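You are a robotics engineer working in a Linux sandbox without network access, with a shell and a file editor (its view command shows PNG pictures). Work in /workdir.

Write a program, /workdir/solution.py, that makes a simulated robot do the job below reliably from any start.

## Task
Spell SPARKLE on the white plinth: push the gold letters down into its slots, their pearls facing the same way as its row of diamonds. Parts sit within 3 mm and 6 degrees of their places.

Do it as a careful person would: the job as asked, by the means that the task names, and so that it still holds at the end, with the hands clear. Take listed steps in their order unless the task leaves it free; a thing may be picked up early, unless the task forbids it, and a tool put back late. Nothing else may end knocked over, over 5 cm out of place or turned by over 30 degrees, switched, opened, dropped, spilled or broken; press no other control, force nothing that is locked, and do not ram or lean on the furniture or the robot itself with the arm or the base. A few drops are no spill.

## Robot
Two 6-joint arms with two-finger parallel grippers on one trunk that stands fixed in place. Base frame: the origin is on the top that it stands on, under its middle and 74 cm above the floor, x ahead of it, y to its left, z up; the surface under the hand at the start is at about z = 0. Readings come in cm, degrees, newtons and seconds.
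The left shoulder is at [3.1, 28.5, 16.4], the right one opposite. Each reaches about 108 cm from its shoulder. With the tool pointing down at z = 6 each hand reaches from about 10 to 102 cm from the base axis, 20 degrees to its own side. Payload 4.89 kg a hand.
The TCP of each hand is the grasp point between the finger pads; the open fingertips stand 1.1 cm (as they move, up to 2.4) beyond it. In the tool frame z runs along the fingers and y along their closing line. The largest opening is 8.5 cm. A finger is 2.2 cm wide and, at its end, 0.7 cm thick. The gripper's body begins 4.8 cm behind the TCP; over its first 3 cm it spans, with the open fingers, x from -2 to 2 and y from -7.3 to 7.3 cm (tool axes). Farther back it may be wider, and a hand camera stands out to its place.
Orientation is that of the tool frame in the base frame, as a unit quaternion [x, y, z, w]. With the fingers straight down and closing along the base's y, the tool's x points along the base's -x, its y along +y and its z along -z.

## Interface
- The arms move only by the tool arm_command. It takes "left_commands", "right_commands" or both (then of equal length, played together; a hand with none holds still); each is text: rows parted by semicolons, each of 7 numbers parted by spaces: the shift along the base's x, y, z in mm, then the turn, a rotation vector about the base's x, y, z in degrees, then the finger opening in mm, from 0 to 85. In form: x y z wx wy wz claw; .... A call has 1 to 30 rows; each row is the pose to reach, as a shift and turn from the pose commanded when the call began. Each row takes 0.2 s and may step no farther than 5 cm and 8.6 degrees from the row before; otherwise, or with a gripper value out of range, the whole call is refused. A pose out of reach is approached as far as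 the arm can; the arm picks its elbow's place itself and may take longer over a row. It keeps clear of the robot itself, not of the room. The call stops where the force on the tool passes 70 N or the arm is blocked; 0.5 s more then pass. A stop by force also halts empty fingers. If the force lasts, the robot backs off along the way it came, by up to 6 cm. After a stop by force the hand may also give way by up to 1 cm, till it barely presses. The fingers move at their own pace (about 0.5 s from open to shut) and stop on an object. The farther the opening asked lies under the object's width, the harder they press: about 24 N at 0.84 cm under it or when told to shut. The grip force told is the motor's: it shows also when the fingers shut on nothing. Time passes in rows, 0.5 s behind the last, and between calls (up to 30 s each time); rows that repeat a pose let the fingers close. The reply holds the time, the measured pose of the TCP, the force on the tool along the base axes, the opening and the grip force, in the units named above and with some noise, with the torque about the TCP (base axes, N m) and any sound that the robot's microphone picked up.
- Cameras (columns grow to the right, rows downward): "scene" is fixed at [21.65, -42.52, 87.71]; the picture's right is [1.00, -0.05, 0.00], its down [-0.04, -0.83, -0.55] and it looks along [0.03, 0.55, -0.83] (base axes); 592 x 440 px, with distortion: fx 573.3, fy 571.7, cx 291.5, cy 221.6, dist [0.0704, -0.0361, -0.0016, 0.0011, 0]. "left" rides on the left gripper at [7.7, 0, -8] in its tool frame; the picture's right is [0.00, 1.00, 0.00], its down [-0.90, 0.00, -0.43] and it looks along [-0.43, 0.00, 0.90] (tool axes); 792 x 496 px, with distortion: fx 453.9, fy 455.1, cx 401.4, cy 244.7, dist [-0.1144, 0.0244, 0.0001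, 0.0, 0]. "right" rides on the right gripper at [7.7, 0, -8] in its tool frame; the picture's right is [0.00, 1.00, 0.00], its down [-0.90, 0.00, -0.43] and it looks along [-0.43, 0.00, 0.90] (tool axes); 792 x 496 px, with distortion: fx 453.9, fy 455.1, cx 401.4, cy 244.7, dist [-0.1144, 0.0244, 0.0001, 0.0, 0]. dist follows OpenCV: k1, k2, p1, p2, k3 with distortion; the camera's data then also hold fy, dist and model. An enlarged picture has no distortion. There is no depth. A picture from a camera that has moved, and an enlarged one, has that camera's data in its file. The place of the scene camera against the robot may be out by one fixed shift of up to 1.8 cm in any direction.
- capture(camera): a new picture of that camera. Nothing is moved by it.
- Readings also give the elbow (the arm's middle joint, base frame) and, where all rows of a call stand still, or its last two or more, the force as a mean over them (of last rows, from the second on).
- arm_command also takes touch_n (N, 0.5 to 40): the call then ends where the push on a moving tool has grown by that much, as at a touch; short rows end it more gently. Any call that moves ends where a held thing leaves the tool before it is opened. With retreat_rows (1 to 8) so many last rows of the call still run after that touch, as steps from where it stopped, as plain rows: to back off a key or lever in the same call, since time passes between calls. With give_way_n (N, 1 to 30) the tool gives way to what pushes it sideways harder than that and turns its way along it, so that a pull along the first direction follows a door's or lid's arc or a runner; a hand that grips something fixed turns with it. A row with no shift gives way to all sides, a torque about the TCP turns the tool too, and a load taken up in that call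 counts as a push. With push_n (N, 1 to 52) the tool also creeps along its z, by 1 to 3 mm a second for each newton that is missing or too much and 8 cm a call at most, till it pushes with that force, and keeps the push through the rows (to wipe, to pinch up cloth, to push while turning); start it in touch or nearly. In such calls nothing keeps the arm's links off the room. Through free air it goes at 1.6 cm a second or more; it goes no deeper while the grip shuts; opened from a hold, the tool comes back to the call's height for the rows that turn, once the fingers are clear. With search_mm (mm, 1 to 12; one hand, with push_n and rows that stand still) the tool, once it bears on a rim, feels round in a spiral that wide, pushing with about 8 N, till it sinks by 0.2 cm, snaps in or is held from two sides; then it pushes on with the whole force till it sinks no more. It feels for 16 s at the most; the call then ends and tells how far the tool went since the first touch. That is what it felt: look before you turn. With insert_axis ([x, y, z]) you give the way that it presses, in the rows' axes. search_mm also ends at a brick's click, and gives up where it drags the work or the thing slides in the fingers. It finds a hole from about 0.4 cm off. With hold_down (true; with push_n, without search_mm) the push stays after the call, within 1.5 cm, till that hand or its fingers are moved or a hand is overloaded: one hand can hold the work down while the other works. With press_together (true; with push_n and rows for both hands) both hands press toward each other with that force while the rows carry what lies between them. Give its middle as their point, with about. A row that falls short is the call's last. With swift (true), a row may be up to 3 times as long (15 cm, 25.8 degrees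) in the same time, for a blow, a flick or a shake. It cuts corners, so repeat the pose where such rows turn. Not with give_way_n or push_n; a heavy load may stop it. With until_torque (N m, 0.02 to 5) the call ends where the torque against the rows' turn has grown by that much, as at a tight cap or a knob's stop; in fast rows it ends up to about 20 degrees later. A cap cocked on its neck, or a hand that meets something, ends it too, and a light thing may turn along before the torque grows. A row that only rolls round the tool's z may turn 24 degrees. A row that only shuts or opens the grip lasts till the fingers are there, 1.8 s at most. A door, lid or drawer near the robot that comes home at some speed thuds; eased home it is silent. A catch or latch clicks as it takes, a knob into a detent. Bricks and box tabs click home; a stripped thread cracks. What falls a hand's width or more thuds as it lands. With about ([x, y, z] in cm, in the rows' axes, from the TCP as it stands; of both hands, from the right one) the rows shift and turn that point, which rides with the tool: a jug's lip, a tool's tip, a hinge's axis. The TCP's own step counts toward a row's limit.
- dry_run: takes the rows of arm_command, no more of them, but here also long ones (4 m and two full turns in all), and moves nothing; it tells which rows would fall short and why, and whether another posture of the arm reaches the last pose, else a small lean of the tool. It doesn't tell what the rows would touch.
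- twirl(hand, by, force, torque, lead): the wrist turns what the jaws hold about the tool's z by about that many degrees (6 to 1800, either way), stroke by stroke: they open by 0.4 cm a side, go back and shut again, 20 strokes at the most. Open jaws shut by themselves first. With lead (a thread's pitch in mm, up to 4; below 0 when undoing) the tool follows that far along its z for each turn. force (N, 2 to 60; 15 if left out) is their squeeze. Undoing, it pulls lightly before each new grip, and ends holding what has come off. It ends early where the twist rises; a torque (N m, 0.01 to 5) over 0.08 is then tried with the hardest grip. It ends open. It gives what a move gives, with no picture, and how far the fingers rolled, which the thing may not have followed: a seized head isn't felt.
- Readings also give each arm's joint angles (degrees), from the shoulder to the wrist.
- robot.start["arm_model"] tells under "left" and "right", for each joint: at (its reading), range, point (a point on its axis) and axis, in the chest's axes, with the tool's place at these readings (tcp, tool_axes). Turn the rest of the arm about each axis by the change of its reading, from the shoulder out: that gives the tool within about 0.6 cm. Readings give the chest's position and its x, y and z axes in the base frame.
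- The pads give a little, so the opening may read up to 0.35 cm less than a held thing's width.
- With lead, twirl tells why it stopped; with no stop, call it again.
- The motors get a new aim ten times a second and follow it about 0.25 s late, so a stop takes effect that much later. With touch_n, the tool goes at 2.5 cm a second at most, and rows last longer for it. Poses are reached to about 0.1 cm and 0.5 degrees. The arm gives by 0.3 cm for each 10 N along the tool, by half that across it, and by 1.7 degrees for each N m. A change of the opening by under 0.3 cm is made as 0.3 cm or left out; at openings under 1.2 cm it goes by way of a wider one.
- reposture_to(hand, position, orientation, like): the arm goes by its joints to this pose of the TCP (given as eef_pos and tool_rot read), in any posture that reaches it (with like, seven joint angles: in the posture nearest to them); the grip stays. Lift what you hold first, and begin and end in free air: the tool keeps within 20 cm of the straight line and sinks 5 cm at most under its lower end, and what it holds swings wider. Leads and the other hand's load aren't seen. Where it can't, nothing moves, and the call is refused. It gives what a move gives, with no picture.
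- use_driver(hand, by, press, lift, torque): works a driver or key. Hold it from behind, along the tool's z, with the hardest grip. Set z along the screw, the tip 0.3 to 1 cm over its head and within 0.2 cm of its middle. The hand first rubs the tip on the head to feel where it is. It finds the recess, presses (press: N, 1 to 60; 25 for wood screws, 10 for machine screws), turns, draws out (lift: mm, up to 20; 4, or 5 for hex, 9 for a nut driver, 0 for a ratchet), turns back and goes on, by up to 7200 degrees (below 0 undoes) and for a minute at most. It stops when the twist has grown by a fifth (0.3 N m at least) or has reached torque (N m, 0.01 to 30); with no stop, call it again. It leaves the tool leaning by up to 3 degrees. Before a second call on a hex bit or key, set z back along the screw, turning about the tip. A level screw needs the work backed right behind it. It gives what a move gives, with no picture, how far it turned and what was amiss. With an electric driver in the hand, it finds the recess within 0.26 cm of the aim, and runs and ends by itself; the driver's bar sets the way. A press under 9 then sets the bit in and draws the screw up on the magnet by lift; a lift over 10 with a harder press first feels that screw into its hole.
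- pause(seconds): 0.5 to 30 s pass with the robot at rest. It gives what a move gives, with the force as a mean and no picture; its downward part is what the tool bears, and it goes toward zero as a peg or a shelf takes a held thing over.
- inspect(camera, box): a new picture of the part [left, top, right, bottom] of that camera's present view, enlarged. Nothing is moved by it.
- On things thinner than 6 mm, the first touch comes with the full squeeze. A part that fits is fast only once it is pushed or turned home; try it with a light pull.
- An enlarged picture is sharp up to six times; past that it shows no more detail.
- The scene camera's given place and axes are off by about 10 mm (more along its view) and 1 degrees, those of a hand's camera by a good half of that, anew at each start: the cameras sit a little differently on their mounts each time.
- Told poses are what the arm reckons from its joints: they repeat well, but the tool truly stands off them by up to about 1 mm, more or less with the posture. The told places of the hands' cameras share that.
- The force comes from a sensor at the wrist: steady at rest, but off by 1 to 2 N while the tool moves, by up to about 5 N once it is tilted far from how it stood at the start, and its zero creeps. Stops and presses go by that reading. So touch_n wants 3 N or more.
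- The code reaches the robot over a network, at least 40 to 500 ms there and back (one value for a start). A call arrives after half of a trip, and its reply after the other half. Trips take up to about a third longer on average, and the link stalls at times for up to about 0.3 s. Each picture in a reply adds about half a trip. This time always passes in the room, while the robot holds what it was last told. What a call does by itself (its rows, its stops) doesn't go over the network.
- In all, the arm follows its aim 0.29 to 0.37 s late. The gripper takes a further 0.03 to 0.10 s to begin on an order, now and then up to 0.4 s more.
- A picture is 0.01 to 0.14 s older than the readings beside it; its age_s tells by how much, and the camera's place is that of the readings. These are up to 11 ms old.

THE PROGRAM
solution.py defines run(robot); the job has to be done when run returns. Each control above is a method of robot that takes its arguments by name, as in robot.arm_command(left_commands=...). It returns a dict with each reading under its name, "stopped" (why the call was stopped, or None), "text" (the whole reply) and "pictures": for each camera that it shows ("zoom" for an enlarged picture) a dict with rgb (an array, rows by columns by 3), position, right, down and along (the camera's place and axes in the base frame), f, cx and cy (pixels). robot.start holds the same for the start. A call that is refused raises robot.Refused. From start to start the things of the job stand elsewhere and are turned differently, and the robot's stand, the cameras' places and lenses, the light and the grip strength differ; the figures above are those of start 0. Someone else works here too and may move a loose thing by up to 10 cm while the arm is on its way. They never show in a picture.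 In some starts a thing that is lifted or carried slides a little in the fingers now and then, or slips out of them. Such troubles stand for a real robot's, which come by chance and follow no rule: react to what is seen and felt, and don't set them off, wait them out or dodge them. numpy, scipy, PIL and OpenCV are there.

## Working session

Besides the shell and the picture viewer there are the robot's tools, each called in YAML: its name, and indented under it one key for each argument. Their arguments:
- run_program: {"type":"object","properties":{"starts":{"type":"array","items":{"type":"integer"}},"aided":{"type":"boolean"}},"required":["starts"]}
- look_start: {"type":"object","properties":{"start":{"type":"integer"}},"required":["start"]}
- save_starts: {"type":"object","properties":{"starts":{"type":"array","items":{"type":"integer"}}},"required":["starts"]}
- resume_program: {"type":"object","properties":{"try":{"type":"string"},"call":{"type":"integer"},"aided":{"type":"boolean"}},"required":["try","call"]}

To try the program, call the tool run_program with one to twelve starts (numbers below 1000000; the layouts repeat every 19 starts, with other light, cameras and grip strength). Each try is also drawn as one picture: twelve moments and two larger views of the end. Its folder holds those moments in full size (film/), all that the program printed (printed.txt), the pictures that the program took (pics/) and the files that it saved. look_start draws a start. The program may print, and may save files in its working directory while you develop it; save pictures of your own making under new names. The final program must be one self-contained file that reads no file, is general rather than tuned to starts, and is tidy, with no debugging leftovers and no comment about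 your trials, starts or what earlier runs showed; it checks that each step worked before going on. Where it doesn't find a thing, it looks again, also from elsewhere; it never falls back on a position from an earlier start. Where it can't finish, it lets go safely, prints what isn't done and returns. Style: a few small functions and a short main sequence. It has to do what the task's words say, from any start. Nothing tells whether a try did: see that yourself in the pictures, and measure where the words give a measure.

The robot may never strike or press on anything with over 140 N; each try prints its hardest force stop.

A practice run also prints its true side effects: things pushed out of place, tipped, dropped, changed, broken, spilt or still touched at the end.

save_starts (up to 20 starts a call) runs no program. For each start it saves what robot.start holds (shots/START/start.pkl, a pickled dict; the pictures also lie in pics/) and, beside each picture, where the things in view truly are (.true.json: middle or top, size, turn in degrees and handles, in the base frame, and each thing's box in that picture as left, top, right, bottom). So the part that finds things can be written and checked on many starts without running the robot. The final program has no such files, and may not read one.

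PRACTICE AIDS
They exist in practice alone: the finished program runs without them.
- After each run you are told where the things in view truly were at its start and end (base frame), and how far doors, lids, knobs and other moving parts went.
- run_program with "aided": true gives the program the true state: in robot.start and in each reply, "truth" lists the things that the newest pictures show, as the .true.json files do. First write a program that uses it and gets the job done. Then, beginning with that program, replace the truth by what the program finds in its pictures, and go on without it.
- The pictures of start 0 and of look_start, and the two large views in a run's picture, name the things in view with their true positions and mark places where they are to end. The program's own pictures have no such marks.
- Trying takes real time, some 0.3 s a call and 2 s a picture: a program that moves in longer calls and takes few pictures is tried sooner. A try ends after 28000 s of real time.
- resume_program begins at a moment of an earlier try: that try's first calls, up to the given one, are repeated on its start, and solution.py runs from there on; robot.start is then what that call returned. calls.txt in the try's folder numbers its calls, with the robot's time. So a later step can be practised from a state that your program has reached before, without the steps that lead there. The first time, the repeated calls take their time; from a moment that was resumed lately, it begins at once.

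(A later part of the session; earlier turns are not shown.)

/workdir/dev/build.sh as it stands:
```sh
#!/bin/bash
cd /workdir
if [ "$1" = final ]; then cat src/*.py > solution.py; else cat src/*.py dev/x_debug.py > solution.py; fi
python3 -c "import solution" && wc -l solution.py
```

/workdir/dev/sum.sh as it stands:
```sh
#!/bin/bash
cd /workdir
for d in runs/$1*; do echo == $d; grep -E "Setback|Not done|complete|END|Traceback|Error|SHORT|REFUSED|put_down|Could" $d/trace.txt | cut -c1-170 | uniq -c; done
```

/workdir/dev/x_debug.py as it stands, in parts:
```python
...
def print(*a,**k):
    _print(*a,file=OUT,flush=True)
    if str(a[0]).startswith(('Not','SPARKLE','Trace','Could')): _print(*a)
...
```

run_program:
  starts: [401,402,403,404,405,406,407,408,409,410]

```text
start 401: the program ran to its end; ended at 747 s after 337 calls; force stops 0; side effects: none; picture: runs/028_start401/film.png
truly, at the start (base frame, cm): white plinth middle [33.8, 22.0, 1.4], turned -23.0 degrees; gold s-shaped letter middle [33.9, -25.8, 0.7], turned -8.0 degrees; gold p-shaped letter middle [15.9, -20.7, 0.7], turned -58.0 degrees; gold a-shaped letter middle [44.0, 37.9, 0.7], turned 76.0 degrees; gold r-shaped letter middle [44.1, -13.5, 0.7], turned 43.0 degrees; gold k-shaped letter middle [16.2, 49.5, 0.6], turned 32.0 degrees; gold l-shaped letter middle [18.7, -8.5, 0.7], turned -95.0 degrees; gold e-shaped letter middle [36.5, 43.7, 4.4], turned -90.0 degrees; letter stand middle [32.0, -12.5, 1.0], turned -90.0 degrees; gold t-shaped letter middle [27.5, 42.1, 4.4], turned -90.0 degrees; letter stand middle [32.0, 46.5, 1.0], turned -90.0 degrees
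truly, at the end (base frame, cm): white plinth middle [33.8, 22.0, 1.4], turned -23.0 degrees; gold s-shaped letter middle [20.1, 27.9, 5.2], turned -23.0 degrees; gold p-shaped letter middle [24.6, 25.9, 5.2], turned -23.0 degrees; gold a-shaped letter middle [29.3, 23.9, 5.2], turned -23.0 degrees; gold r-shaped letter middle [33.8, 22.0, 5.2], turned -23.0 degrees; gold k-shaped letter middle [38.4, 20.0, 5.2], turned -23.0 degrees; gold l-shaped letter middle [43.0, 18.0, 5.2], turned -23.0 degrees; gold e-shaped letter middle [47.6, 16.1, 5.2], turned -24.0 degrees; gold t-shaped letter middle [27.5, 42.1, 4.4], turned -90.0 degrees; letter stand middle [32.0, -12.5, 1.0], turned -90.0 degrees; letter stand middle [32.0, 46.5, 1.0], turned -90.0 degrees
SPARKLE stands complete.

start 402: the program ran to its end; ended at 613 s after 304 calls; force stops 0; side effects: none; picture: runs/028_start402/film.png
truly, at the start (base frame, cm): white plinth middle [27.0, 11.7, 1.4], turned -140.0 degrees; gold s-shaped letter middle [44.0, -13.6, 0.7], turned 123.0 degrees; gold p-shaped letter middle [22.0, -4.5, 0.7], turned -153.0 degrees; gold a-shaped letter middle [35.9, 29.9, 0.7], turned 7.0 degrees; gold r-shaped letter middle [33.6, -30.1, 0.7], turned 22.0 degrees; gold k-shaped letter middle [32.7, 47.2, 4.4], turned -93.0 degrees; gold l-shaped letter middle [22.5, -14.7, 4.4], turned -90.0 degrees; gold e-shaped letter middle [32.4, 40.0, 4.4], turned -93.0 degrees; letter stand middle [27.0, -17.5, 1.0], turned -90.0 degrees
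truly, at the end (base frame, cm): white plinth middle [27.0, 11.7, 1.4], turned -140.0 degrees; gold s-shaped letter middle [38.5, 21.4, 5.2], turned -140.0 degrees; gold p-shaped letter middle [34.6, 18.1, 5.2], turned -140.0 degrees; gold a-shaped letter middle [30.9, 14.9, 5.2], turned -140.0 degrees; gold r-shaped letter middle [27.0, 11.7, 5.2], turned -140.0 degrees; gold k-shaped letter middle [23.2, 8.5, 5.2], turned -140.0 degrees; gold l-shaped letter middle [19.3, 5.2, 5.2], turned -140.0 degrees; gold e-shaped letter middle [15.5, 2.1, 5.2], turned -140.0 degrees
SPARKLE stands complete.

start 403: the program ran to its end; ended at 719 s after 346 calls; force stops 0; side effects: none; picture: runs/028_start403/film.png
truly, at the start (base frame, cm): white plinth middle [31.2, 17.5, 1.4], turned -158.0 degrees; gold s-shaped letter middle [38.6, 3.1, 2.0], turned -84.0 degrees; gold p-shaped letter middle [27.5, -16.9, 4.4], turned -90.0 degrees; gold a-shaped letter middle [27.3, 52.2, 4.4], turned -92.0 degrees; gold r-shaped letter middle [43.8, -14.7, 0.6], turned -101.0 degrees; gold k-shaped letter middle [36.4, 53.4, 4.4], turned -92.0 degrees; gold l-shaped letter middle [20.2, -15.3, 0.7], turned -151.0 degrees; gold e-shaped letter middle [39.9, 39.7, 2.1], turned -105.0 degrees
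truly, at the end (base frame, cm): white plinth middle [31.2, 17.5, 1.4], turned -158.0 degrees; gold s-shaped letter middle [45.2, 23.1, 5.2], turned -158.0 degrees; gold p-shaped letter middle [40.5, 21.2, 5.2], turned -158.0 degrees; gold a-shaped letter middle [35.9, 19.3, 5.2], turned -158.0 degrees; gold r-shaped letter middle [31.2, 17.4, 5.2], turned -158.0 degrees; gold k-shaped letter middle [26.6, 15.6, 5.2], turned -158.0 degrees; gold l-shaped letter middle [22.0, 13.7, 5.2], turned -158.0 degrees; gold e-shaped letter middle [17.4, 11.9, 5.2], turned -158.0 degrees
SPARKLE stands complete.

start 404: the program ran to its end; ended at 769 s after 349 calls; force stops 0; side effects: none; picture: runs/028_start404/film.png
truly, at the start (base frame, cm): white plinth middle [23.1, 22.5, 1.4], turned -171.0 degrees; gold s-shaped letter middle [31.5, -10.3, 4.4], turned -90.0 degrees; gold p-shaped letter middle [22.5, -11.9, 4.4], turned -90.0 degrees; gold a-shaped letter middle [35.7, 61.1, 0.7], turned 62.0 degrees; gold r-shaped letter middle [18.2, 1.4, 3.6], turned 28.0 degrees; gold k-shaped letter middle [30.6, 67.7, 0.7], turned 163.0 degrees; gold l-shaped letter middle [40.1, -3.8, 0.7], turned 44.0 degrees; gold e-shaped letter middle [19.1, 66.2, 2.1], turned -90.0 degrees; gold t-shaped letter middle [22.5, 47.1, 4.4], turned -90.0 degrees; letter stand middle [27.0, 51.5, 1.0], turned -90.0 degrees; letter stand middle [27.0, -7.5, 1.0], turned -90.0 degrees
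truly, at the end (base frame, cm): white plinth middle [23.1, 22.5, 1.4], turned -171.0 degrees; gold s-shaped letter middle [37.8, 24.9, 5.2], turned -171.0 degrees; gold p-shaped letter middle [32.9, 24.1, 5.2], turned -170.0 degrees; gold a-shaped letter middle [28.0, 23.3, 5.2], turned -170.0 degrees; gold r-shaped letter middle [23.0, 22.5, 5.2], turned -171.0 degrees; gold k-shaped letter middle [18.1, 21.7, 5.2], turned -171.0 degrees; gold l-shaped letter middle [13.2, 20.9, 5.2], turned -170.0 degrees; gold e-shaped letter middle [8.2, 20.0, 5.2], turned -171.0 degrees; gold t-shaped letter middle [22.5, 47.1, 4.4], turned -90.0 degrees; letter stand middle [27.0, 51.5, 1.0], turned -90.0 degrees
SPARKLE stands complete.

start 405: the program ran to its end; ended at 619 s after 275 calls; force stops 0; side effects: none; picture: runs/028_start405/film.png
truly, at the start (base frame, cm): white plinth middle [34.4, 18.8, 1.4], turned 132.0 degrees; gold s-shaped letter middle [36.5, -15.3, 4.4], turned -90.0 degrees; gold p-shaped letter middle [18.3, -22.5, 0.6], turned 102.0 degrees; gold a-shaped letter middle [27.5, 49.3, 4.4], turned -90.0 degrees; gold r-shaped letter middle [39.0, -23.2, 1.7], turned -114.0 degrees; gold k-shaped letter middle [36.5, 50.9, 4.4], turned -90.0 degrees; gold l-shaped letter middle [27.5, -9.7, 4.4], turned -90.0 degrees; gold e-shaped letter middle [36.5, 43.7, 4.4], turned -90.0 degrees; letter stand middle [32.0, -12.5, 1.0], turned -90.0 degrees
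truly, at the end (base frame, cm): white plinth middle [34.4, 18.8, 1.4], turned 132.0 degrees; gold s-shaped letter middle [44.3, 7.6, 5.2], turned 131.0 degrees; gold p-shaped letter middle [41.0, 11.3, 5.2], turned 132.0 degrees; gold a-shaped letter middle [37.8, 15.0, 5.2], turned 132.0 degrees; gold r-shaped letter middle [34.4, 18.7, 5.2], turned 132.0 degrees; gold k-shaped letter middle [31.2, 22.5, 5.2], turned 132.0 degrees; gold l-shaped letter middle [27.8, 26.3, 5.2], turned 132.0 degrees; gold e-shaped letter middle [24.5, 30.0, 5.2], turned 132.0 degrees
SPARKLE stands complete.

start 406: the program ran to its end; ended at 770 s after 354 calls; force stops 0; side effects: none; picture: runs/028_start406/film.png
truly, at the start (base frame, cm): white plinth middle [28.4, 18.0, 1.4], turned -110.0 degrees; gold s-shaped letter middle [36.5, -15.3, 4.4], turned -90.0 degrees; gold p-shaped letter middle [44.7, -10.8, 0.7], turned 70.0 degrees; gold a-shaped letter middle [19.7, 50.3, 0.7], turned -132.0 degrees; gold r-shaped letter middle [19.2, -13.6, 0.7], turned -86.0 degrees; gold k-shaped letter middle [48.3, 44.9, 0.6], turned -53.0 degrees; gold l-shaped letter middle [22.9, -5.8, 3.6], turned -103.0 degrees; gold e-shaped letter middle [36.5, 43.7, 4.4], turned -90.0 degrees; letter stand middle [32.0, -12.5, 1.0], turned -90.0 degrees
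truly, at the end (base frame, cm): white plinth middle [28.4, 18.0, 1.4], turned -110.0 degrees; gold s-shaped letter middle [33.6, 32.1, 5.2], turned -111.0 degrees; gold p-shaped letter middle [31.9, 27.4, 5.2], turned -110.0 degrees; gold a-shaped letter middle [30.2, 22.7, 5.2], turned -110.0 degrees; gold r-shaped letter middle [28.4, 18.0, 5.2], turned -110.0 degrees; gold k-shaped letter middle [26.7, 13.3, 5.2], turned -110.0 degrees; gold l-shaped letter middle [24.9, 8.6, 5.2], turned -110.0 degrees; gold e-shaped letter middle [23.2, 3.9, 5.2], turned -110.0 degrees
SPARKLE stands complete.

start 407: the program ran to its end; ended at 653 s after 301 calls; force stops 0; side effects: none; picture: runs/028_start407/film.png
truly, at the start (base frame, cm): white plinth middle [24.9, 15.2, 1.4], turned -137.0 degrees; gold s-shaped letter middle [43.1, -31.5, 0.7], turned 2.0 degrees; gold p-shaped letter middle [29.3, -3.3, 0.6], turned 2.0 degrees; gold a-shaped letter middle [27.3, 43.7, 4.4], turned -83.0 degrees; gold r-shaped letter middle [37.0, -3.6, 0.6], turned -42.0 degrees; gold k-shaped letter middle [31.6, 54.1, 0.6], turned 16.0 degrees; gold l-shaped letter middle [27.5, -14.7, 4.4], turned -90.0 degrees; gold e-shaped letter middle [37.0, 39.3, 4.4], turned -83.0 degrees; letter stand middle [32.0, -17.5, 1.0], turned -90.0 degrees; gold t-shaped letter middle [28.2, 36.6, 4.4], turned -83.0 degrees; letter stand middle [32.2, 41.5, 1.0], turned -83.0 degrees
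truly, at the end (base frame, cm): white plinth middle [24.9, 15.2, 1.4], turned -137.0 degrees; gold s-shaped letter middle [35.9, 25.4, 5.2], turned -137.0 degrees; gold p-shaped letter middle [32.2, 22.0, 5.2], turned -137.0 degrees; gold a-shaped letter middle [28.5, 18.6, 5.2], turned -138.0 degrees; gold r-shaped letter middle [24.9, 15.2, 5.2], turned -137.0 degrees; gold k-shaped letter middle [21.2, 11.8, 5.2], turned -137.0 degrees; gold l-shaped letter middle [17.5, 8.4, 5.2], turned -138.0 degrees; gold e-shaped letter middle [13.9, 5.0, 5.2], turned -137.0 degrees
SPARKLE stands complete.

start 408: the program ran to its end; ended at 679 s after 296 calls; force stops 0; side effects: none; picture: runs/028_start408/film.png
truly, at the start (base frame, cm): white plinth middle [29.6, 24.0, 1.4], turned -33.0 degrees; gold s-shaped letter middle [46.2, -8.6, 0.7], turned 83.0 degrees; gold p-shaped letter middle [28.7, -22.0, 0.7], turned 4.0 degrees; gold a-shaped letter middle [27.4, 54.2, 4.4], turned -92.0 degrees; gold r-shaped letter middle [20.2, -4.4, 0.7], turned -93.0 degrees; gold k-shaped letter middle [33.7, 60.9, 2.1], turned 172.0 degrees; gold l-shaped letter middle [27.5, -4.7, 4.4], turned -90.0 degrees; gold e-shaped letter middle [36.2, 48.3, 4.4], turned -92.0 degrees; letter stand middle [32.0, -7.5, 1.0], turned -90.0 degrees; letter stand middle [31.8, 51.3, 1.0], turned -92.0 degrees
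truly, at the end (base frame, cm): white plinth middle [29.6, 24.0, 1.4], turned -33.0 degrees; gold s-shaped letter middle [17.1, 32.2, 5.2], turned -33.0 degrees; gold p-shaped letter middle [21.3, 29.5, 5.2], turned -33.0 degrees; gold a-shaped letter middle [25.4, 26.7, 5.2], turned -33.0 degrees; gold r-shaped letter middle [29.6, 24.0, 5.2], turned -33.0 degrees; gold k-shaped letter middle [33.8, 21.2, 5.2], turned -33.0 degrees; gold l-shaped letter middle [38.0, 18.4, 5.2], turned -34.0 degrees; gold e-shaped letter middle [42.2, 15.7, 5.2], turned -33.0 degrees
SPARKLE stands complete.

start 409: the program ran to its end; ended at 672 s after 315 calls; force stops 0; side effects: none; picture: runs/028_start409/film.png
truly, at the start (base frame, cm): white plinth middle [26.9, 16.9, 1.4], turned 78.0 degrees; gold s-shaped letter middle [35.4, -25.5, 0.7], turned -42.0 degrees; gold p-shaped letter middle [43.7, -17.9, 2.1], turned -173.0 degrees; gold a-shaped letter middle [35.2, 55.4, 3.6], turned 8.0 degrees; gold r-shaped letter middle [46.8, -12.7, 0.7], turned 92.0 degrees; gold k-shaped letter middle [39.2, 33.5, 0.6], turned 174.0 degrees; gold l-shaped letter middle [26.7, -9.6, 4.4], turned -90.0 degrees; gold e-shaped letter middle [46.5, 42.7, 0.7], turned 66.0 degrees; letter stand middle [31.2, -12.4, 1.0], turned -90.0 degrees
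truly, at the end (base frame, cm): white plinth middle [26.9, 16.9, 1.4], turned 78.0 degrees; gold s-shaped letter middle [23.8, 2.2, 5.2], turned 78.0 degrees; gold p-shaped letter middle [24.8, 7.1, 5.2], turned 78.0 degrees; gold a-shaped letter middle [25.8, 12.0, 5.2], turned 78.0 degrees; gold r-shaped letter middle [26.8, 16.9, 5.2], turned 78.0 degrees; gold k-shaped letter middle [27.9, 21.8, 5.2], turned 78.0 degrees; gold l-shaped letter middle [28.9, 26.7, 5.2], turned 79.0 degrees; gold e-shaped letter middle [30.0, 31.5, 5.2], turned 78.0 degrees
SPARKLE stands complete.

start 410: the program ran to its end; ended at 838 s after 372 calls; force stops 0; side effects: none; picture: runs/028_start410/film.png
truly, at the start (base frame, cm): white plinth middle [25.5, 22.8, 1.4], turned 40.0 degrees; gold s-shaped letter middle [36.5, -10.3, 4.4], turned -90.0 degrees; gold p-shaped letter middle [27.5, -11.9, 4.4], turned -90.0 degrees; gold a-shaped letter middle [17.4, 50.5, 0.6], turned 134.0 degrees; gold r-shaped letter middle [47.6, -4.8, 0.7], turned 104.0 degrees; gold k-shaped letter middle [36.5, 55.9, 4.4], turned -90.0 degrees; gold l-shaped letter middle [44.7, -16.0, 0.7], turned 53.0 degrees; gold e-shaped letter middle [49.5, 59.3, 0.6], turned -50.0 degrees; letter stand middle [32.0, -7.5, 1.0], turned -90.0 degrees
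truly, at the end (base frame, cm): white plinth middle [25.5, 22.8, 1.4], turned 40.0 degrees; gold s-shaped letter middle [13.9, 13.2, 5.2], turned 40.0 degrees; gold p-shaped letter middle [17.7, 16.4, 5.2], turned 40.0 degrees; gold a-shaped letter middle [21.6, 19.6, 5.2], turned 40.0 degrees; gold r-shaped letter middle [25.5, 22.8, 5.2], turned 40.0 degrees; gold k-shaped letter middle [29.3, 26.0, 5.2], turned 40.0 degrees; gold l-shaped letter middle [33.1, 29.2, 5.2], turned 40.0 degrees; gold e-shaped letter middle [37.0, 32.3, 5.2], turned 39.0 degrees
SPARKLE stands complete.
```

```bash
cd /workdir; dev/sum.sh 028
```

```text
== runs/028_start401
      1 SPARKLE stands complete.
      1  337  746.7  END cpu 54
== runs/028_start402
      1 SPARKLE stands complete.
      1  304  612.8  END cpu 51
== runs/028_start403
      1 Setback: P slipped out of the left hand
      1 SPARKLE stands complete.
      1  346  719.2  END cpu 67
== runs/028_start404
      1 Setback: the left hand did not get a proper grip on K
      1 SPARKLE stands complete.
      1  349  768.5  END cpu 62
== runs/028_start405
      1 SPARKLE stands complete.
      1  275  619.1  END cpu 50
== runs/028_start406
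      1   14   23.1   SHORT P([25.24, 42.24, 37.01] r[-41.4, -164.1, -15.3]) t: 23.1
      1 Setback: no letter lay within the fingers' reach
      1 SPARKLE stands complete.
      1  354  770.3  END cpu 64
== runs/028_start407
      1 Setback: K is not seen in the left hand
      1 SPARKLE stands complete.
      1  301  652.8  END cpu 58
== runs/028_start408
      1   14   28.1   SHORT P([25.24, 42.24, 37.01] r[-41.4, -164.1, -15.3]) t: 28.1
      1 SPARKLE stands complete.
      1  296  678.4  END cpu 55
== runs/028_start409
      1 SPARKLE stands complete.
      1  315  671.8  END cpu 55
== runs/028_start410
      1 Setback: E slipped out of the right hand
      1 SPARKLE stands complete.
      1  372  837.8  END cpu 62
```

```bash
cd /workdir; grep -B45 -A14 "not seen" runs/028_start407/trace.txt | grep -v -E "fit (stand|plinth)" | cut -c1-200 | awk 'NR<14 || NR>42'; echo; grep -B4 -A26 "proper" runs/028_start404/trace.txt | grep -E "K|Setback" | cut -c1-200; grep "K at" runs/028_start404/trace.txt | head -1
```

```text
 209  468.2    > measure_hold left [2]
 209  468.2       fit R share 0.90 moved 0.04 0.1
 209  468.2      held R at [24.95, 15.19, 5.26] yaw -137.2 tilt 0 grip P([-0.73, -0.06, 5.01] r[-180.0, -0.0, -0.4]) open 1.2
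 211  472.7  > fetch
 211  472.7     plan K (1.83 left P([0.0, -1.91, 0.34] r[-69.3, 69.3, 69.3]) 4.40) cpu 0.7
 211  472.7   > pick K left P([0.0, -1.91, 0.34] r[-69.3, 69.3, 69.3]) 4.40
 214  479.5      fit K share 0.80 moved 0.15 0.0
 217  486.0      closed 4.4 want 4.40
 220  489.8    > measure_hold left [1]
 220  489.8       fit K share 0.54 moved 0.85 4.5
 220  489.8       fit K share 0.41 moved 2.15 2.7
 220  489.8       fit K share 0.24 moved 0.28 1.2
 220  489.8       fit K share 0.38 moved 0.25 7.3
 220  489.8       fit K share 0.65 moved 2.17 33.3
 220  489.8       fit K share 0.22 moved 2.99 6.1
 220  489.8       fit K share 0.44 moved 2.24 2.5
Setback: K is not seen in the left hand
 220  489.8  > hand_over left
 220  489.8   = plan_handover (P([-0.0, -0.1, 3.61] r[180.0, 0.0, 0.0]) 1.20 P([51.0, -2.67, 17.74] r[-13.4, 61.7, -142.6])) cpu 0.9
 225  505.6   > measure_hold left [2]
 225  505.6      fit K share 0.92 moved 0.21 1.9
 225  505.6     held K at [51.78, -4.02, 19.46] yaw -152.8 tilt 47 grip P([-0.02, -1.82, 0.46] r[-67.7, 69.5, 68.3]) open 4.4
 228  512.5     closed 1.2 want 1.20
 230  516.5  > insert right
 235  533.0   > sight_slot right True
 237  533.0    > measure_hold right [2]
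 237  533.0       fit K share 0.93 moved 0.35 2.4
 237  533.0      held K at [21.07, 11.64, 13.49] yaw -137.2 tilt 2 grip P([-0.26, -0.13, 3.95] r[-180.0, 0.0, -4.0]) open 1.2

 151  337.5     plan K (1.58 left P([0.0, 1.71, 0.94] r[69.3, 69.3, -69.3]) 4.40) cpu 0.6
 151  337.5   > pick K left P([0.0, 1.71, 0.94] r[69.3, 69.3, -69.3]) 4.40
 155  349.8      fit K share 0.85 moved 0.07 0.4
Setback: the left hand did not get a proper grip on K
 193  426.1    = recognise (K P([35.63, 69.59, 0.72] r[12.4, 121.5, 123.0]) True) cpu 1.7
 193  426.1     K at [36.07, 71.95, 0.74] yaw 169.5 tilt 89
  75  180.4     K at [30.61, 67.86, 0.73] yaw 163.2 tilt 90
```

```bash
cd /workdir; cat src/*.py > /tmp/s.py; python3 -m pyflakes /tmp/s.py 2>&1 | head; python3 - <<'EOF'
import ast,re,collections
s=open('/tmp/s.py').read(); t=ast.parse(s)
names=collections.Counter(n.id for n in ast.walk(t) if isinstance(n,ast.Name) and isinstance(n.ctx,ast.Load))
attrs=collections.Counter(n.attr for n in ast.walk(t) if isinstance(n,ast.Attribute))
for n in t.body:
    if isinstance(n,(ast.FunctionDef,ast.ClassDef)) and not names[n.name]: print('unused',n.name)
    if isinstance(n,ast.Assign):
        for x in ast.walk(n.targets[0]):
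            if isinstance(x,ast.Name) and not names[x.id]: print('unused',x.id)
    if isinstance(n,(ast.Import,ast.ImportFrom)):
        for a in n.names:
            if not names[a.asname or a.name]: print('unused import',a.name)
    if isinstance(n,ast.ClassDef):
        for m in n.body:
            if isinstance(m,ast.FunctionDef) and not attrs[m.name]: print('unused method',m.name)
fs=[n for n in ast.walk(t) if isinstance(n,ast.FunctionDef)]
for f in fs:
    st={x.id for x in ast.walk(f) if isinstance(x,ast.Name) and isinstance(x.ctx,ast.Store)}|{a.arg for a in f.args.args}
    ld={x.id for x in ast.walk(f) if isinstance(x,ast.Name) and isinstance(x.ctx,ast.Load)}
    u=st-ld-{'_','self'}
    if u: print(f.name,'unused locals',u)
print(len(fs),sorted([(f.end_lineno-f.lineno+1,f.name) for f in fs])[-8:], max(map(len,s.split('\n'))))
EOF
```

```text
python3.13: No module named pyflakes
unused run
162 [(21, 'viewpoints'), (22, 'find_edges'), (22, 'solve_mount'), (23, 'examine'), (23, 'reach_costs'), (25, 'insert'), (32, 'find_route'), (34, 'guess_letters')] 137
```

```bash
cd /workdir; pkill -f mem.txt; dev/build.sh final; cp solution.py old/final_1.py; grep -n -i -E "debug|truth|pickle|open\(|trial|start [0-9]|TODO" solution.py; grep -n "print(" solution.py; tail -25 solution.py
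```

```text
1737 solution.py
1728:            print("Setback:", trouble)
1736:        print("Could not park the arms:", trouble)
1737:    print(f"{WORD} stands complete." if done else f"Not done: {[letter for letter in WORD if letter not in seated(cell)]}")

def leave(cell):
    clear_hands(cell)
    for hand in list(cell.held):
        put_down(cell, hand)
    for hand in HANDS:
        make_way(cell, hand)


def run(robot):
    cell, done, steps_in_hand = Cell(robot, robot.start), False, 0
    for _ in range(MOST_STEPS):
        try:
            done = advance(cell, stuck=steps_in_hand > 7)
        except (Trouble, robot.Refused, ValueError) as trouble:
            print("Setback:", trouble)
            cell.setbacks, steps_in_hand = cell.setbacks + 1, steps_in_hand + 1
        steps_in_hand = steps_in_hand + 1 if cell.held else 0
        if done or cell.setbacks > MOST_SETBACKS:
            break
    try:
        leave(cell)
    except (Trouble, robot.Refused) as trouble:
        print("Could not park the arms:", trouble)
    print(f"{WORD} stands complete." if done else f"Not done: {[letter for letter in WORD if letter not in seated(cell)]}")
```

run_program:
  starts: [1000,1001,1002,1003,1004,1005,1006,1007,1008,1009]

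```text
start 1000: the program ran to its end; ended at 1001 s after 421 calls; force stops 0; side effects: none; picture: runs/029_start1000/film.png
truly, at the start (base frame, cm): white plinth middle [27.4, 16.3, 1.4], turned -35.0 degrees; gold s-shaped letter middle [46.6, -18.1, 0.7], turned 75.0 degrees; gold p-shaped letter middle [23.7, -12.7, 2.8], turned 73.0 degrees; gold a-shaped letter middle [31.2, 60.6, 0.7], turned -177.0 degrees; gold r-shaped letter middle [36.2, -27.7, 0.7], turned -8.0 degrees; gold k-shaped letter middle [36.5, 50.9, 4.4], turned -90.0 degrees; gold l-shaped letter middle [27.5, -9.7, 4.4], turned -89.0 degrees; gold e-shaped letter middle [15.2, 55.1, 0.6], turned 94.0 degrees; letter stand middle [32.0, 46.5, 1.0], turned -90.0 degrees; gold t-shaped letter middle [27.5, 42.1, 4.4], turned -90.0 degrees; letter stand middle [32.0, -12.5, 1.0], turned -90.0 degrees
truly, at the end (base frame, cm): white plinth middle [27.4, 16.3, 1.4], turned -35.0 degrees; gold s-shaped letter middle [15.2, 24.9, 5.2], turned -35.0 degrees; gold p-shaped letter middle [19.2, 22.0, 5.2], turned -35.0 degrees; gold a-shaped letter middle [23.3, 19.2, 5.2], turned -35.0 degrees; gold r-shaped letter middle [27.4, 16.3, 5.2], turned -35.0 degrees; gold k-shaped letter middle [31.5, 13.4, 5.2], turned -35.0 degrees; gold l-shaped letter middle [35.6, 10.6, 5.2], turned -35.0 degrees; gold e-shaped letter middle [39.7, 7.7, 5.2], turned -35.0 degrees
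Setback: the left arm has no free way
Setback: R slipped out of the right hand
Setback: K slipped out of the left hand
SPARKLE stands complete.

start 1001: the program ran to its end; ended at 753 s after 301 calls; force stops 0; side effects: none; picture: runs/029_start1001/film.png
truly, at the start (base frame, cm): white plinth middle [29.2, 13.7, 1.4], turned 23.0 degrees; gold s-shaped letter middle [21.8, -1.0, 0.7], turned 171.0 degrees; gold p-shaped letter middle [31.6, -25.0, 0.7], turned -13.0 degrees; gold a-shaped letter middle [46.1, 43.8, 0.6], turned -91.0 degrees; gold r-shaped letter middle [26.8, -1.7, 1.6], turned 0.0 degrees; gold k-shaped letter middle [36.8, 51.4, 4.4], turned -95.0 degrees; gold l-shaped letter middle [27.5, -9.8, 4.4], turned -90.0 degrees; gold e-shaped letter middle [36.1, 44.2, 4.4], turned -95.0 degrees; letter stand middle [32.0, -12.5, 1.0], turned -90.0 degrees
truly, at the end (base frame, cm): white plinth middle [29.2, 13.7, 1.4], turned 23.0 degrees; gold s-shaped letter middle [15.3, 8.0, 5.2], turned 23.0 degrees; gold p-shaped letter middle [19.9, 9.9, 5.2], turned 22.0 degrees; gold a-shaped letter middle [24.5, 11.8, 5.2], turned 22.0 degrees; gold r-shaped letter middle [29.2, 13.7, 5.2], turned 22.0 degrees; gold k-shaped letter middle [33.8, 15.7, 5.2], turned 23.0 degrees; gold l-shaped letter middle [38.4, 17.5, 5.2], turned 22.0 degrees; gold e-shaped letter middle [43.1, 19.5, 5.2], turned 23.0 degrees; gold t-shaped letter middle [27.1, 43.4, 4.4], turned -95.0 degrees; letter stand middle [32.0, 47.4, 1.0], turned -95.0 degrees
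SPARKLE stands complete.

start 1002: the program ran to its end; ended at 799 s after 371 calls; force stops 0; side effects: none; picture: runs/029_start1002/film.png
truly, at the start (base frame, cm): white plinth middle [25.6, 21.1, 1.4], turned -126.0 degrees; gold s-shaped letter middle [36.5, -10.3, 4.4], turned -90.0 degrees; gold p-shaped letter middle [25.4, -16.3, 2.0], turned 84.0 degrees; gold a-shaped letter middle [21.5, 44.2, 0.7], turned 149.0 degrees; gold r-shaped letter middle [47.3, -3.7, 0.6], turned -123.0 degrees; gold k-shaped letter middle [47.6, 59.3, 0.7], turned 88.0 degrees; gold l-shaped letter middle [36.1, -20.9, 0.6], turned -146.0 degrees; gold e-shaped letter middle [48.8, 48.4, 0.7], turned 44.0 degrees; letter stand middle [32.0, -7.5, 1.0], turned -90.0 degrees; letter stand middle [32.0, 51.5, 1.0], turned -90.0 degrees; gold t-shaped letter middle [27.5, 47.1, 4.4], turned -90.0 degrees
truly, at the end (base frame, cm): white plinth middle [25.6, 21.1, 1.4], turned -126.0 degrees; gold s-shaped letter middle [34.5, 33.1, 5.2], turned -127.0 degrees; gold p-shaped letter middle [31.5, 29.1, 5.2], turned -127.0 degrees; gold a-shaped letter middle [28.5, 25.1, 5.2], turned -126.0 degrees; gold r-shaped letter middle [25.6, 21.1, 5.2], turned -126.0 degrees; gold k-shaped letter middle [22.6, 17.1, 5.2], turned -126.0 degrees; gold l-shaped letter middle [19.6, 13.0, 5.2], turned -126.0 degrees; gold e-shaped letter middle [16.6, 9.0, 5.2], turned -126.0 degrees; gold t-shaped letter middle [27.5, 47.1, 4.4], turned -90.0 degrees
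Setback: no letter lay within the fingers' reach
SPARKLE stands complete.

start 1003: the program ran to its end; ended at 912 s after 424 calls; force stops 0; side effects: none; picture: runs/029_start1003/film.png
truly, at the start (base frame, cm): white plinth middle [20.4, 27.9, 1.4], turned -9.0 degrees; gold s-shaped letter middle [31.5, -10.3, 4.4], turned -90.0 degrees; gold p-shaped letter middle [22.4, 4.0, 0.7], turned 165.0 degrees; gold a-shaped letter middle [18.1, 37.9, 0.7], turned -27.0 degrees; gold r-shaped letter middle [31.5, -3.1, 4.4], turned -90.0 degrees; gold k-shaped letter middle [36.3, 65.3, 0.7], turned 141.0 degrees; gold l-shaped letter middle [22.5, -4.7, 4.4], turned -90.0 degrees; gold e-shaped letter middle [40.9, 47.8, 2.1], turned -179.0 degrees; letter stand middle [27.0, 51.5, 1.0], turned -90.0 degrees; gold t-shaped letter middle [22.5, 47.1, 4.4], turned -90.0 degrees; letter stand middle [27.0, -7.5, 1.0], turned -90.0 degrees
truly, at the end (base frame, cm): white plinth middle [20.4, 27.9, 1.4], turned -9.0 degrees; gold s-shaped letter middle [5.6, 30.1, 5.2], turned -9.0 degrees; gold p-shaped letter middle [10.6, 29.4, 5.2], turned -9.0 degrees; gold a-shaped letter middle [15.5, 28.6, 5.2], turned -9.0 degrees; gold r-shaped letter middle [20.5, 27.9, 5.2], turned -9.0 degrees; gold k-shaped letter middle [25.4, 27.1, 5.2], turned -9.0 degrees; gold l-shaped letter middle [30.3, 26.3, 5.2], turned -9.0 degrees; gold e-shaped letter middle [35.3, 25.5, 5.2], turned -9.0 degrees
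Setback: E slipped out of the left hand
Setback: no letter lay within the fingers' reach
Setback: S has turned in the right hand
Setback: S has shifted in the right hand
SPARKLE stands complete.

start 1004: the program ran to its end; ended at 627 s after 289 calls; force stops 0; side effects: none; picture: runs/029_start1004/film.png
truly, at the start (base frame, cm): white plinth middle [35.0, 6.5, 1.4], turned 161.0 degrees; gold s-shaped letter middle [44.6, -11.0, 0.7], turned 94.0 degrees; gold p-shaped letter middle [21.7, -13.3, 2.1], turned -71.0 degrees; gold a-shaped letter middle [46.8, 39.5, 0.7], turned 127.0 degrees; gold r-shaped letter middle [35.8, -11.5, 4.4], turned -90.0 degrees; gold k-shaped letter middle [36.5, 45.9, 4.4], turned -90.0 degrees; gold l-shaped letter middle [26.8, -13.0, 4.4], turned -90.0 degrees; gold e-shaped letter middle [36.5, 38.7, 4.4], turned -90.0 degrees; letter stand middle [31.3, -15.9, 1.0], turned -90.0 degrees
truly, at the end (base frame, cm): white plinth middle [35.0, 6.5, 1.4], turned 161.0 degrees; gold s-shaped letter middle [49.2, 1.6, 5.2], turned 161.0 degrees; gold p-shaped letter middle [44.5, 3.2, 5.2], turned 160.0 degrees; gold a-shaped letter middle [39.7, 4.9, 5.2], turned 161.0 degrees; gold r-shaped letter middle [35.0, 6.5, 5.2], turned 161.0 degrees; gold k-shaped letter middle [30.3, 8.1, 5.2], turned 161.0 degrees; gold l-shaped letter middle [25.5, 9.7, 5.2], turned 161.0 degrees; gold e-shaped letter middle [20.8, 11.4, 5.2], turned 161.0 degrees; gold t-shaped letter middle [27.4, 37.1, 4.4], turned -90.0 degrees; letter stand middle [31.3, -15.9, 1.0], turned -90.0 degrees
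SPARKLE stands complete.

start 1005: the program ran to its end; ended at 661 s after 288 calls; force stops 0; side effects: none; picture: runs/029_start1005/film.png
truly, at the start (base frame, cm): white plinth middle [27.6, 25.4, 1.4], turned -17.0 degrees; gold s-shaped letter middle [36.1, -16.3, 3.6], turned -113.0 degrees; gold p-shaped letter middle [22.5, -11.9, 4.4], turned -90.0 degrees; gold a-shaped letter middle [22.6, 54.7, 4.4], turned -97.0 degrees; gold r-shaped letter middle [31.5, -3.1, 4.4], turned -90.0 degrees; gold k-shaped letter middle [31.8, 55.2, 4.4], turned -97.0 degrees; gold l-shaped letter middle [13.5, -9.7, 0.6], turned 89.0 degrees; gold e-shaped letter middle [30.9, 48.1, 4.4], turned -97.0 degrees; letter stand middle [27.0, -7.5, 1.0], turned -90.0 degrees; letter stand middle [26.8, 51.4, 1.0], turned -97.0 degrees
truly, at the end (base frame, cm): white plinth middle [27.6, 25.4, 1.4], turned -17.0 degrees; gold s-shaped letter middle [13.2, 29.7, 5.2], turned -17.0 degrees; gold p-shaped letter middle [18.0, 28.2, 5.2], turned -17.0 degrees; gold a-shaped letter middle [22.8, 26.8, 5.2], turned -17.0 degrees; gold r-shaped letter middle [27.5, 25.3, 5.2], turned -17.0 degrees; gold k-shaped letter middle [32.3, 23.9, 5.2], turned -17.0 degrees; gold l-shaped letter middle [37.2, 22.5, 5.2], turned -17.0 degrees; gold e-shaped letter middle [42.0, 21.0, 5.2], turned -17.0 degrees
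SPARKLE stands complete.

start 1006: the program ran to its end; ended at 653 s after 326 calls; force stops 0; side effects: none; picture: runs/029_start1006/film.png
truly, at the start (base frame, cm): white plinth middle [24.5, 17.3, 1.4], turned -84.0 degrees; gold s-shaped letter middle [46.7, -10.7, 0.6], turned -50.0 degrees; gold p-shaped letter middle [27.5, -16.9, 4.4], turned -90.0 degrees; gold a-shaped letter middle [27.5, 49.3, 4.4], turned -90.0 degrees; gold r-shaped letter middle [36.5, -8.1, 4.4], turned -90.0 degrees; gold k-shaped letter middle [25.6, 58.4, 0.7], turned -178.0 degrees; gold l-shaped letter middle [19.2, -19.3, 0.6], turned 95.0 degrees; gold e-shaped letter middle [36.5, 43.7, 4.4], turned -90.0 degrees; letter stand middle [32.0, -12.5, 1.0], turned -90.0 degrees; gold t-shaped letter middle [27.5, 42.1, 4.4], turned -90.0 degrees; letter stand middle [32.0, 46.5, 1.0], turned -90.0 degrees
truly, at the end (base frame, cm): white plinth middle [24.5, 17.3, 1.4], turned -84.0 degrees; gold s-shaped letter middle [22.9, 32.2, 5.2], turned -84.0 degrees; gold p-shaped letter middle [23.4, 27.2, 5.2], turned -84.0 degrees; gold a-shaped letter middle [24.0, 22.2, 5.2], turned -84.0 degrees; gold r-shaped letter middle [24.5, 17.3, 5.2], turned -84.0 degrees; gold k-shaped letter middle [25.0, 12.3, 5.2], turned -84.0 degrees; gold l-shaped letter middle [25.6, 7.3, 5.2], turned -85.0 degrees; gold e-shaped letter middle [26.1, 2.4, 5.2], turned -84.0 degrees
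Setback: the right hand did not get a proper grip on L
SPARKLE stands complete.

start 1007: the program ran to its end; ended at 697 s after 326 calls; force stops 0; side effects: none; picture: runs/029_start1007/film.png
truly, at the start (base frame, cm): white plinth middle [23.1, 14.7, 1.4], turned -168.0 degrees; gold s-shaped letter middle [31.5, -15.3, 4.4], turned -90.0 degrees; gold p-shaped letter middle [22.5, -16.9, 4.4], turned -90.0 degrees; gold a-shaped letter middle [22.0, 50.8, 4.4], turned -90.0 degrees; gold r-shaped letter middle [11.9, -8.6, 0.6], turned 86.0 degrees; gold k-shaped letter middle [31.0, 52.3, 4.4], turned -90.0 degrees; gold l-shaped letter middle [19.0, -3.7, 3.6], turned -2.0 degrees; gold e-shaped letter middle [25.4, 37.2, 2.1], turned -157.0 degrees; letter stand middle [27.0, -12.5, 1.0], turned -90.0 degrees
truly, at the end (base frame, cm): white plinth middle [23.1, 14.7, 1.4], turned -168.0 degrees; gold s-shaped letter middle [37.8, 17.7, 5.2], turned -168.0 degrees; gold p-shaped letter middle [33.0, 16.7, 5.2], turned -168.0 degrees; gold a-shaped letter middle [28.0, 15.7, 5.2], turned -167.0 degrees; gold r-shaped letter middle [23.1, 14.7, 5.2], turned -168.0 degrees; gold k-shaped letter middle [18.3, 13.6, 5.2], turned -168.0 degrees; gold l-shaped letter middle [13.3, 12.6, 5.2], turned -168.0 degrees; gold e-shaped letter middle [8.4, 11.6, 5.2], turned -168.0 degrees; letter stand middle [26.9, -12.5, 1.0], turned -90.0 degrees
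Setback: E slipped out of the left hand
SPARKLE stands complete.

start 1008: the program ran to its end; ended at 626 s after 298 calls; force stops 0; side effects: none; picture: runs/029_start1008/film.png
truly, at the start (base frame, cm): white plinth middle [27.7, 14.6, 1.4], turned 31.0 degrees; gold s-shaped letter middle [31.5, -15.3, 4.4], turned -90.0 degrees; gold p-shaped letter middle [37.3, -22.0, 2.1], turned -8.0 degrees; gold a-shaped letter middle [22.5, 49.3, 4.4], turned -90.0 degrees; gold r-shaped letter middle [32.7, -1.0, 0.7], turned -175.0 degrees; gold k-shaped letter middle [35.8, 60.6, 0.7], turned -165.0 degrees; gold l-shaped letter middle [22.5, -9.7, 4.4], turned -90.0 degrees; gold e-shaped letter middle [31.3, 33.6, 0.7], turned 58.0 degrees; letter stand middle [27.0, -12.5, 1.0], turned -90.0 degrees
truly, at the end (base frame, cm): white plinth middle [27.7, 14.6, 1.4], turned 31.0 degrees; gold s-shaped letter middle [14.9, 6.8, 5.2], turned 31.0 degrees; gold p-shaped letter middle [19.2, 9.4, 5.2], turned 32.0 degrees; gold a-shaped letter middle [23.5, 12.0, 5.2], turned 31.0 degrees; gold r-shaped letter middle [27.8, 14.6, 5.2], turned 31.0 degrees; gold k-shaped letter middle [32.0, 17.2, 5.2], turned 31.0 degrees; gold l-shaped letter middle [36.3, 19.8, 5.2], turned 31.0 degrees; gold e-shaped letter middle [40.6, 22.4, 5.2], turned 32.0 degrees
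SPARKLE stands complete.

start 1009: the program ran to its end; ended at 805 s after 327 calls; force stops 0; side effects: none; picture: runs/029_start1009/film.png
truly, at the start (base frame, cm): white plinth middle [33.8, 22.0, 1.4], turned -23.0 degrees; gold s-shaped letter middle [33.9, -25.8, 0.7], turned -8.0 degrees; gold p-shaped letter middle [15.9, -20.7, 0.7], turned -58.0 degrees; gold a-shaped letter middle [44.0, 37.9, 0.7], turned 76.0 degrees; gold r-shaped letter middle [44.1, -13.5, 0.7], turned 43.0 degrees; gold k-shaped letter middle [16.2, 49.5, 0.6], turned 32.0 degrees; gold l-shaped letter middle [18.7, -8.5, 0.7], turned -95.0 degrees; gold e-shaped letter middle [36.5, 43.7, 4.4], turned -90.0 degrees; letter stand middle [32.0, -12.5, 1.0], turned -90.0 degrees; gold t-shaped letter middle [27.5, 42.1, 4.4], turned -90.0 degrees; letter stand middle [32.0, 46.5, 1.0], turned -90.0 degrees
truly, at the end (base frame, cm): white plinth middle [33.8, 22.0, 1.4], turned -23.0 degrees; gold s-shaped letter middle [20.1, 27.9, 5.2], turned -23.0 degrees; gold p-shaped letter middle [24.7, 25.9, 5.2], turned -23.0 degrees; gold a-shaped letter middle [29.2, 24.0, 5.2], turned -23.0 degrees; gold r-shaped letter middle [33.9, 22.0, 5.2], turned -23.0 degrees; gold k-shaped letter middle [38.4, 20.0, 5.2], turned -23.0 degrees; gold l-shaped letter middle [43.0, 18.1, 5.2], turned -23.0 degrees; gold e-shaped letter middle [47.7, 16.1, 5.2], turned -24.0 degrees; gold t-shaped letter middle [27.5, 42.1, 4.4], turned -90.0 degrees; letter stand middle [32.0, 46.5, 1.0], turned -90.0 degrees
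SPARKLE stands complete.
```

```bash
cd /workdir; for d in runs/029*; do echo "== $d"; cat $d/printed.txt; done
```

```text
== runs/029_start1000
Setback: the left arm has no free way
Setback: R slipped out of the right hand
Setback: K slipped out of the left hand
SPARKLE stands complete.
== runs/029_start1001
SPARKLE stands complete.
== runs/029_start1002
Setback: no letter lay within the fingers' reach
SPARKLE stands complete.
== runs/029_start1003
Setback: E slipped out of the left hand
Setback: no letter lay within the fingers' reach
Setback: S has turned in the right hand
Setback: S has shifted in the right hand
SPARKLE stands complete.
== runs/029_start1004
SPARKLE stands complete.
== runs/029_start1005
SPARKLE stands complete.
== runs/029_start1006
Setback: the right hand did not get a proper grip on L
SPARKLE stands complete.
== runs/029_start1007
Setback: E slipped out of the left hand
SPARKLE stands complete.
== runs/029_start1008
SPARKLE stands complete.
== runs/029_start1009
SPARKLE stands complete.
```

```bash
cd /workdir && cmp solution.py old/final_1.py && echo same && wc -l solution.py && ls runs | tail -12 && ls runs/029_start1003
```

```text
same
1737 solution.py
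028_start409
028_start410
029_start1000
029_start1001
029_start1002
029_start1003
029_start1004
029_start1005
029_start1006
029_start1007
029_start1008
029_start1009
calls.txt
film
film.png
pics
printed.txt
solution.py
```

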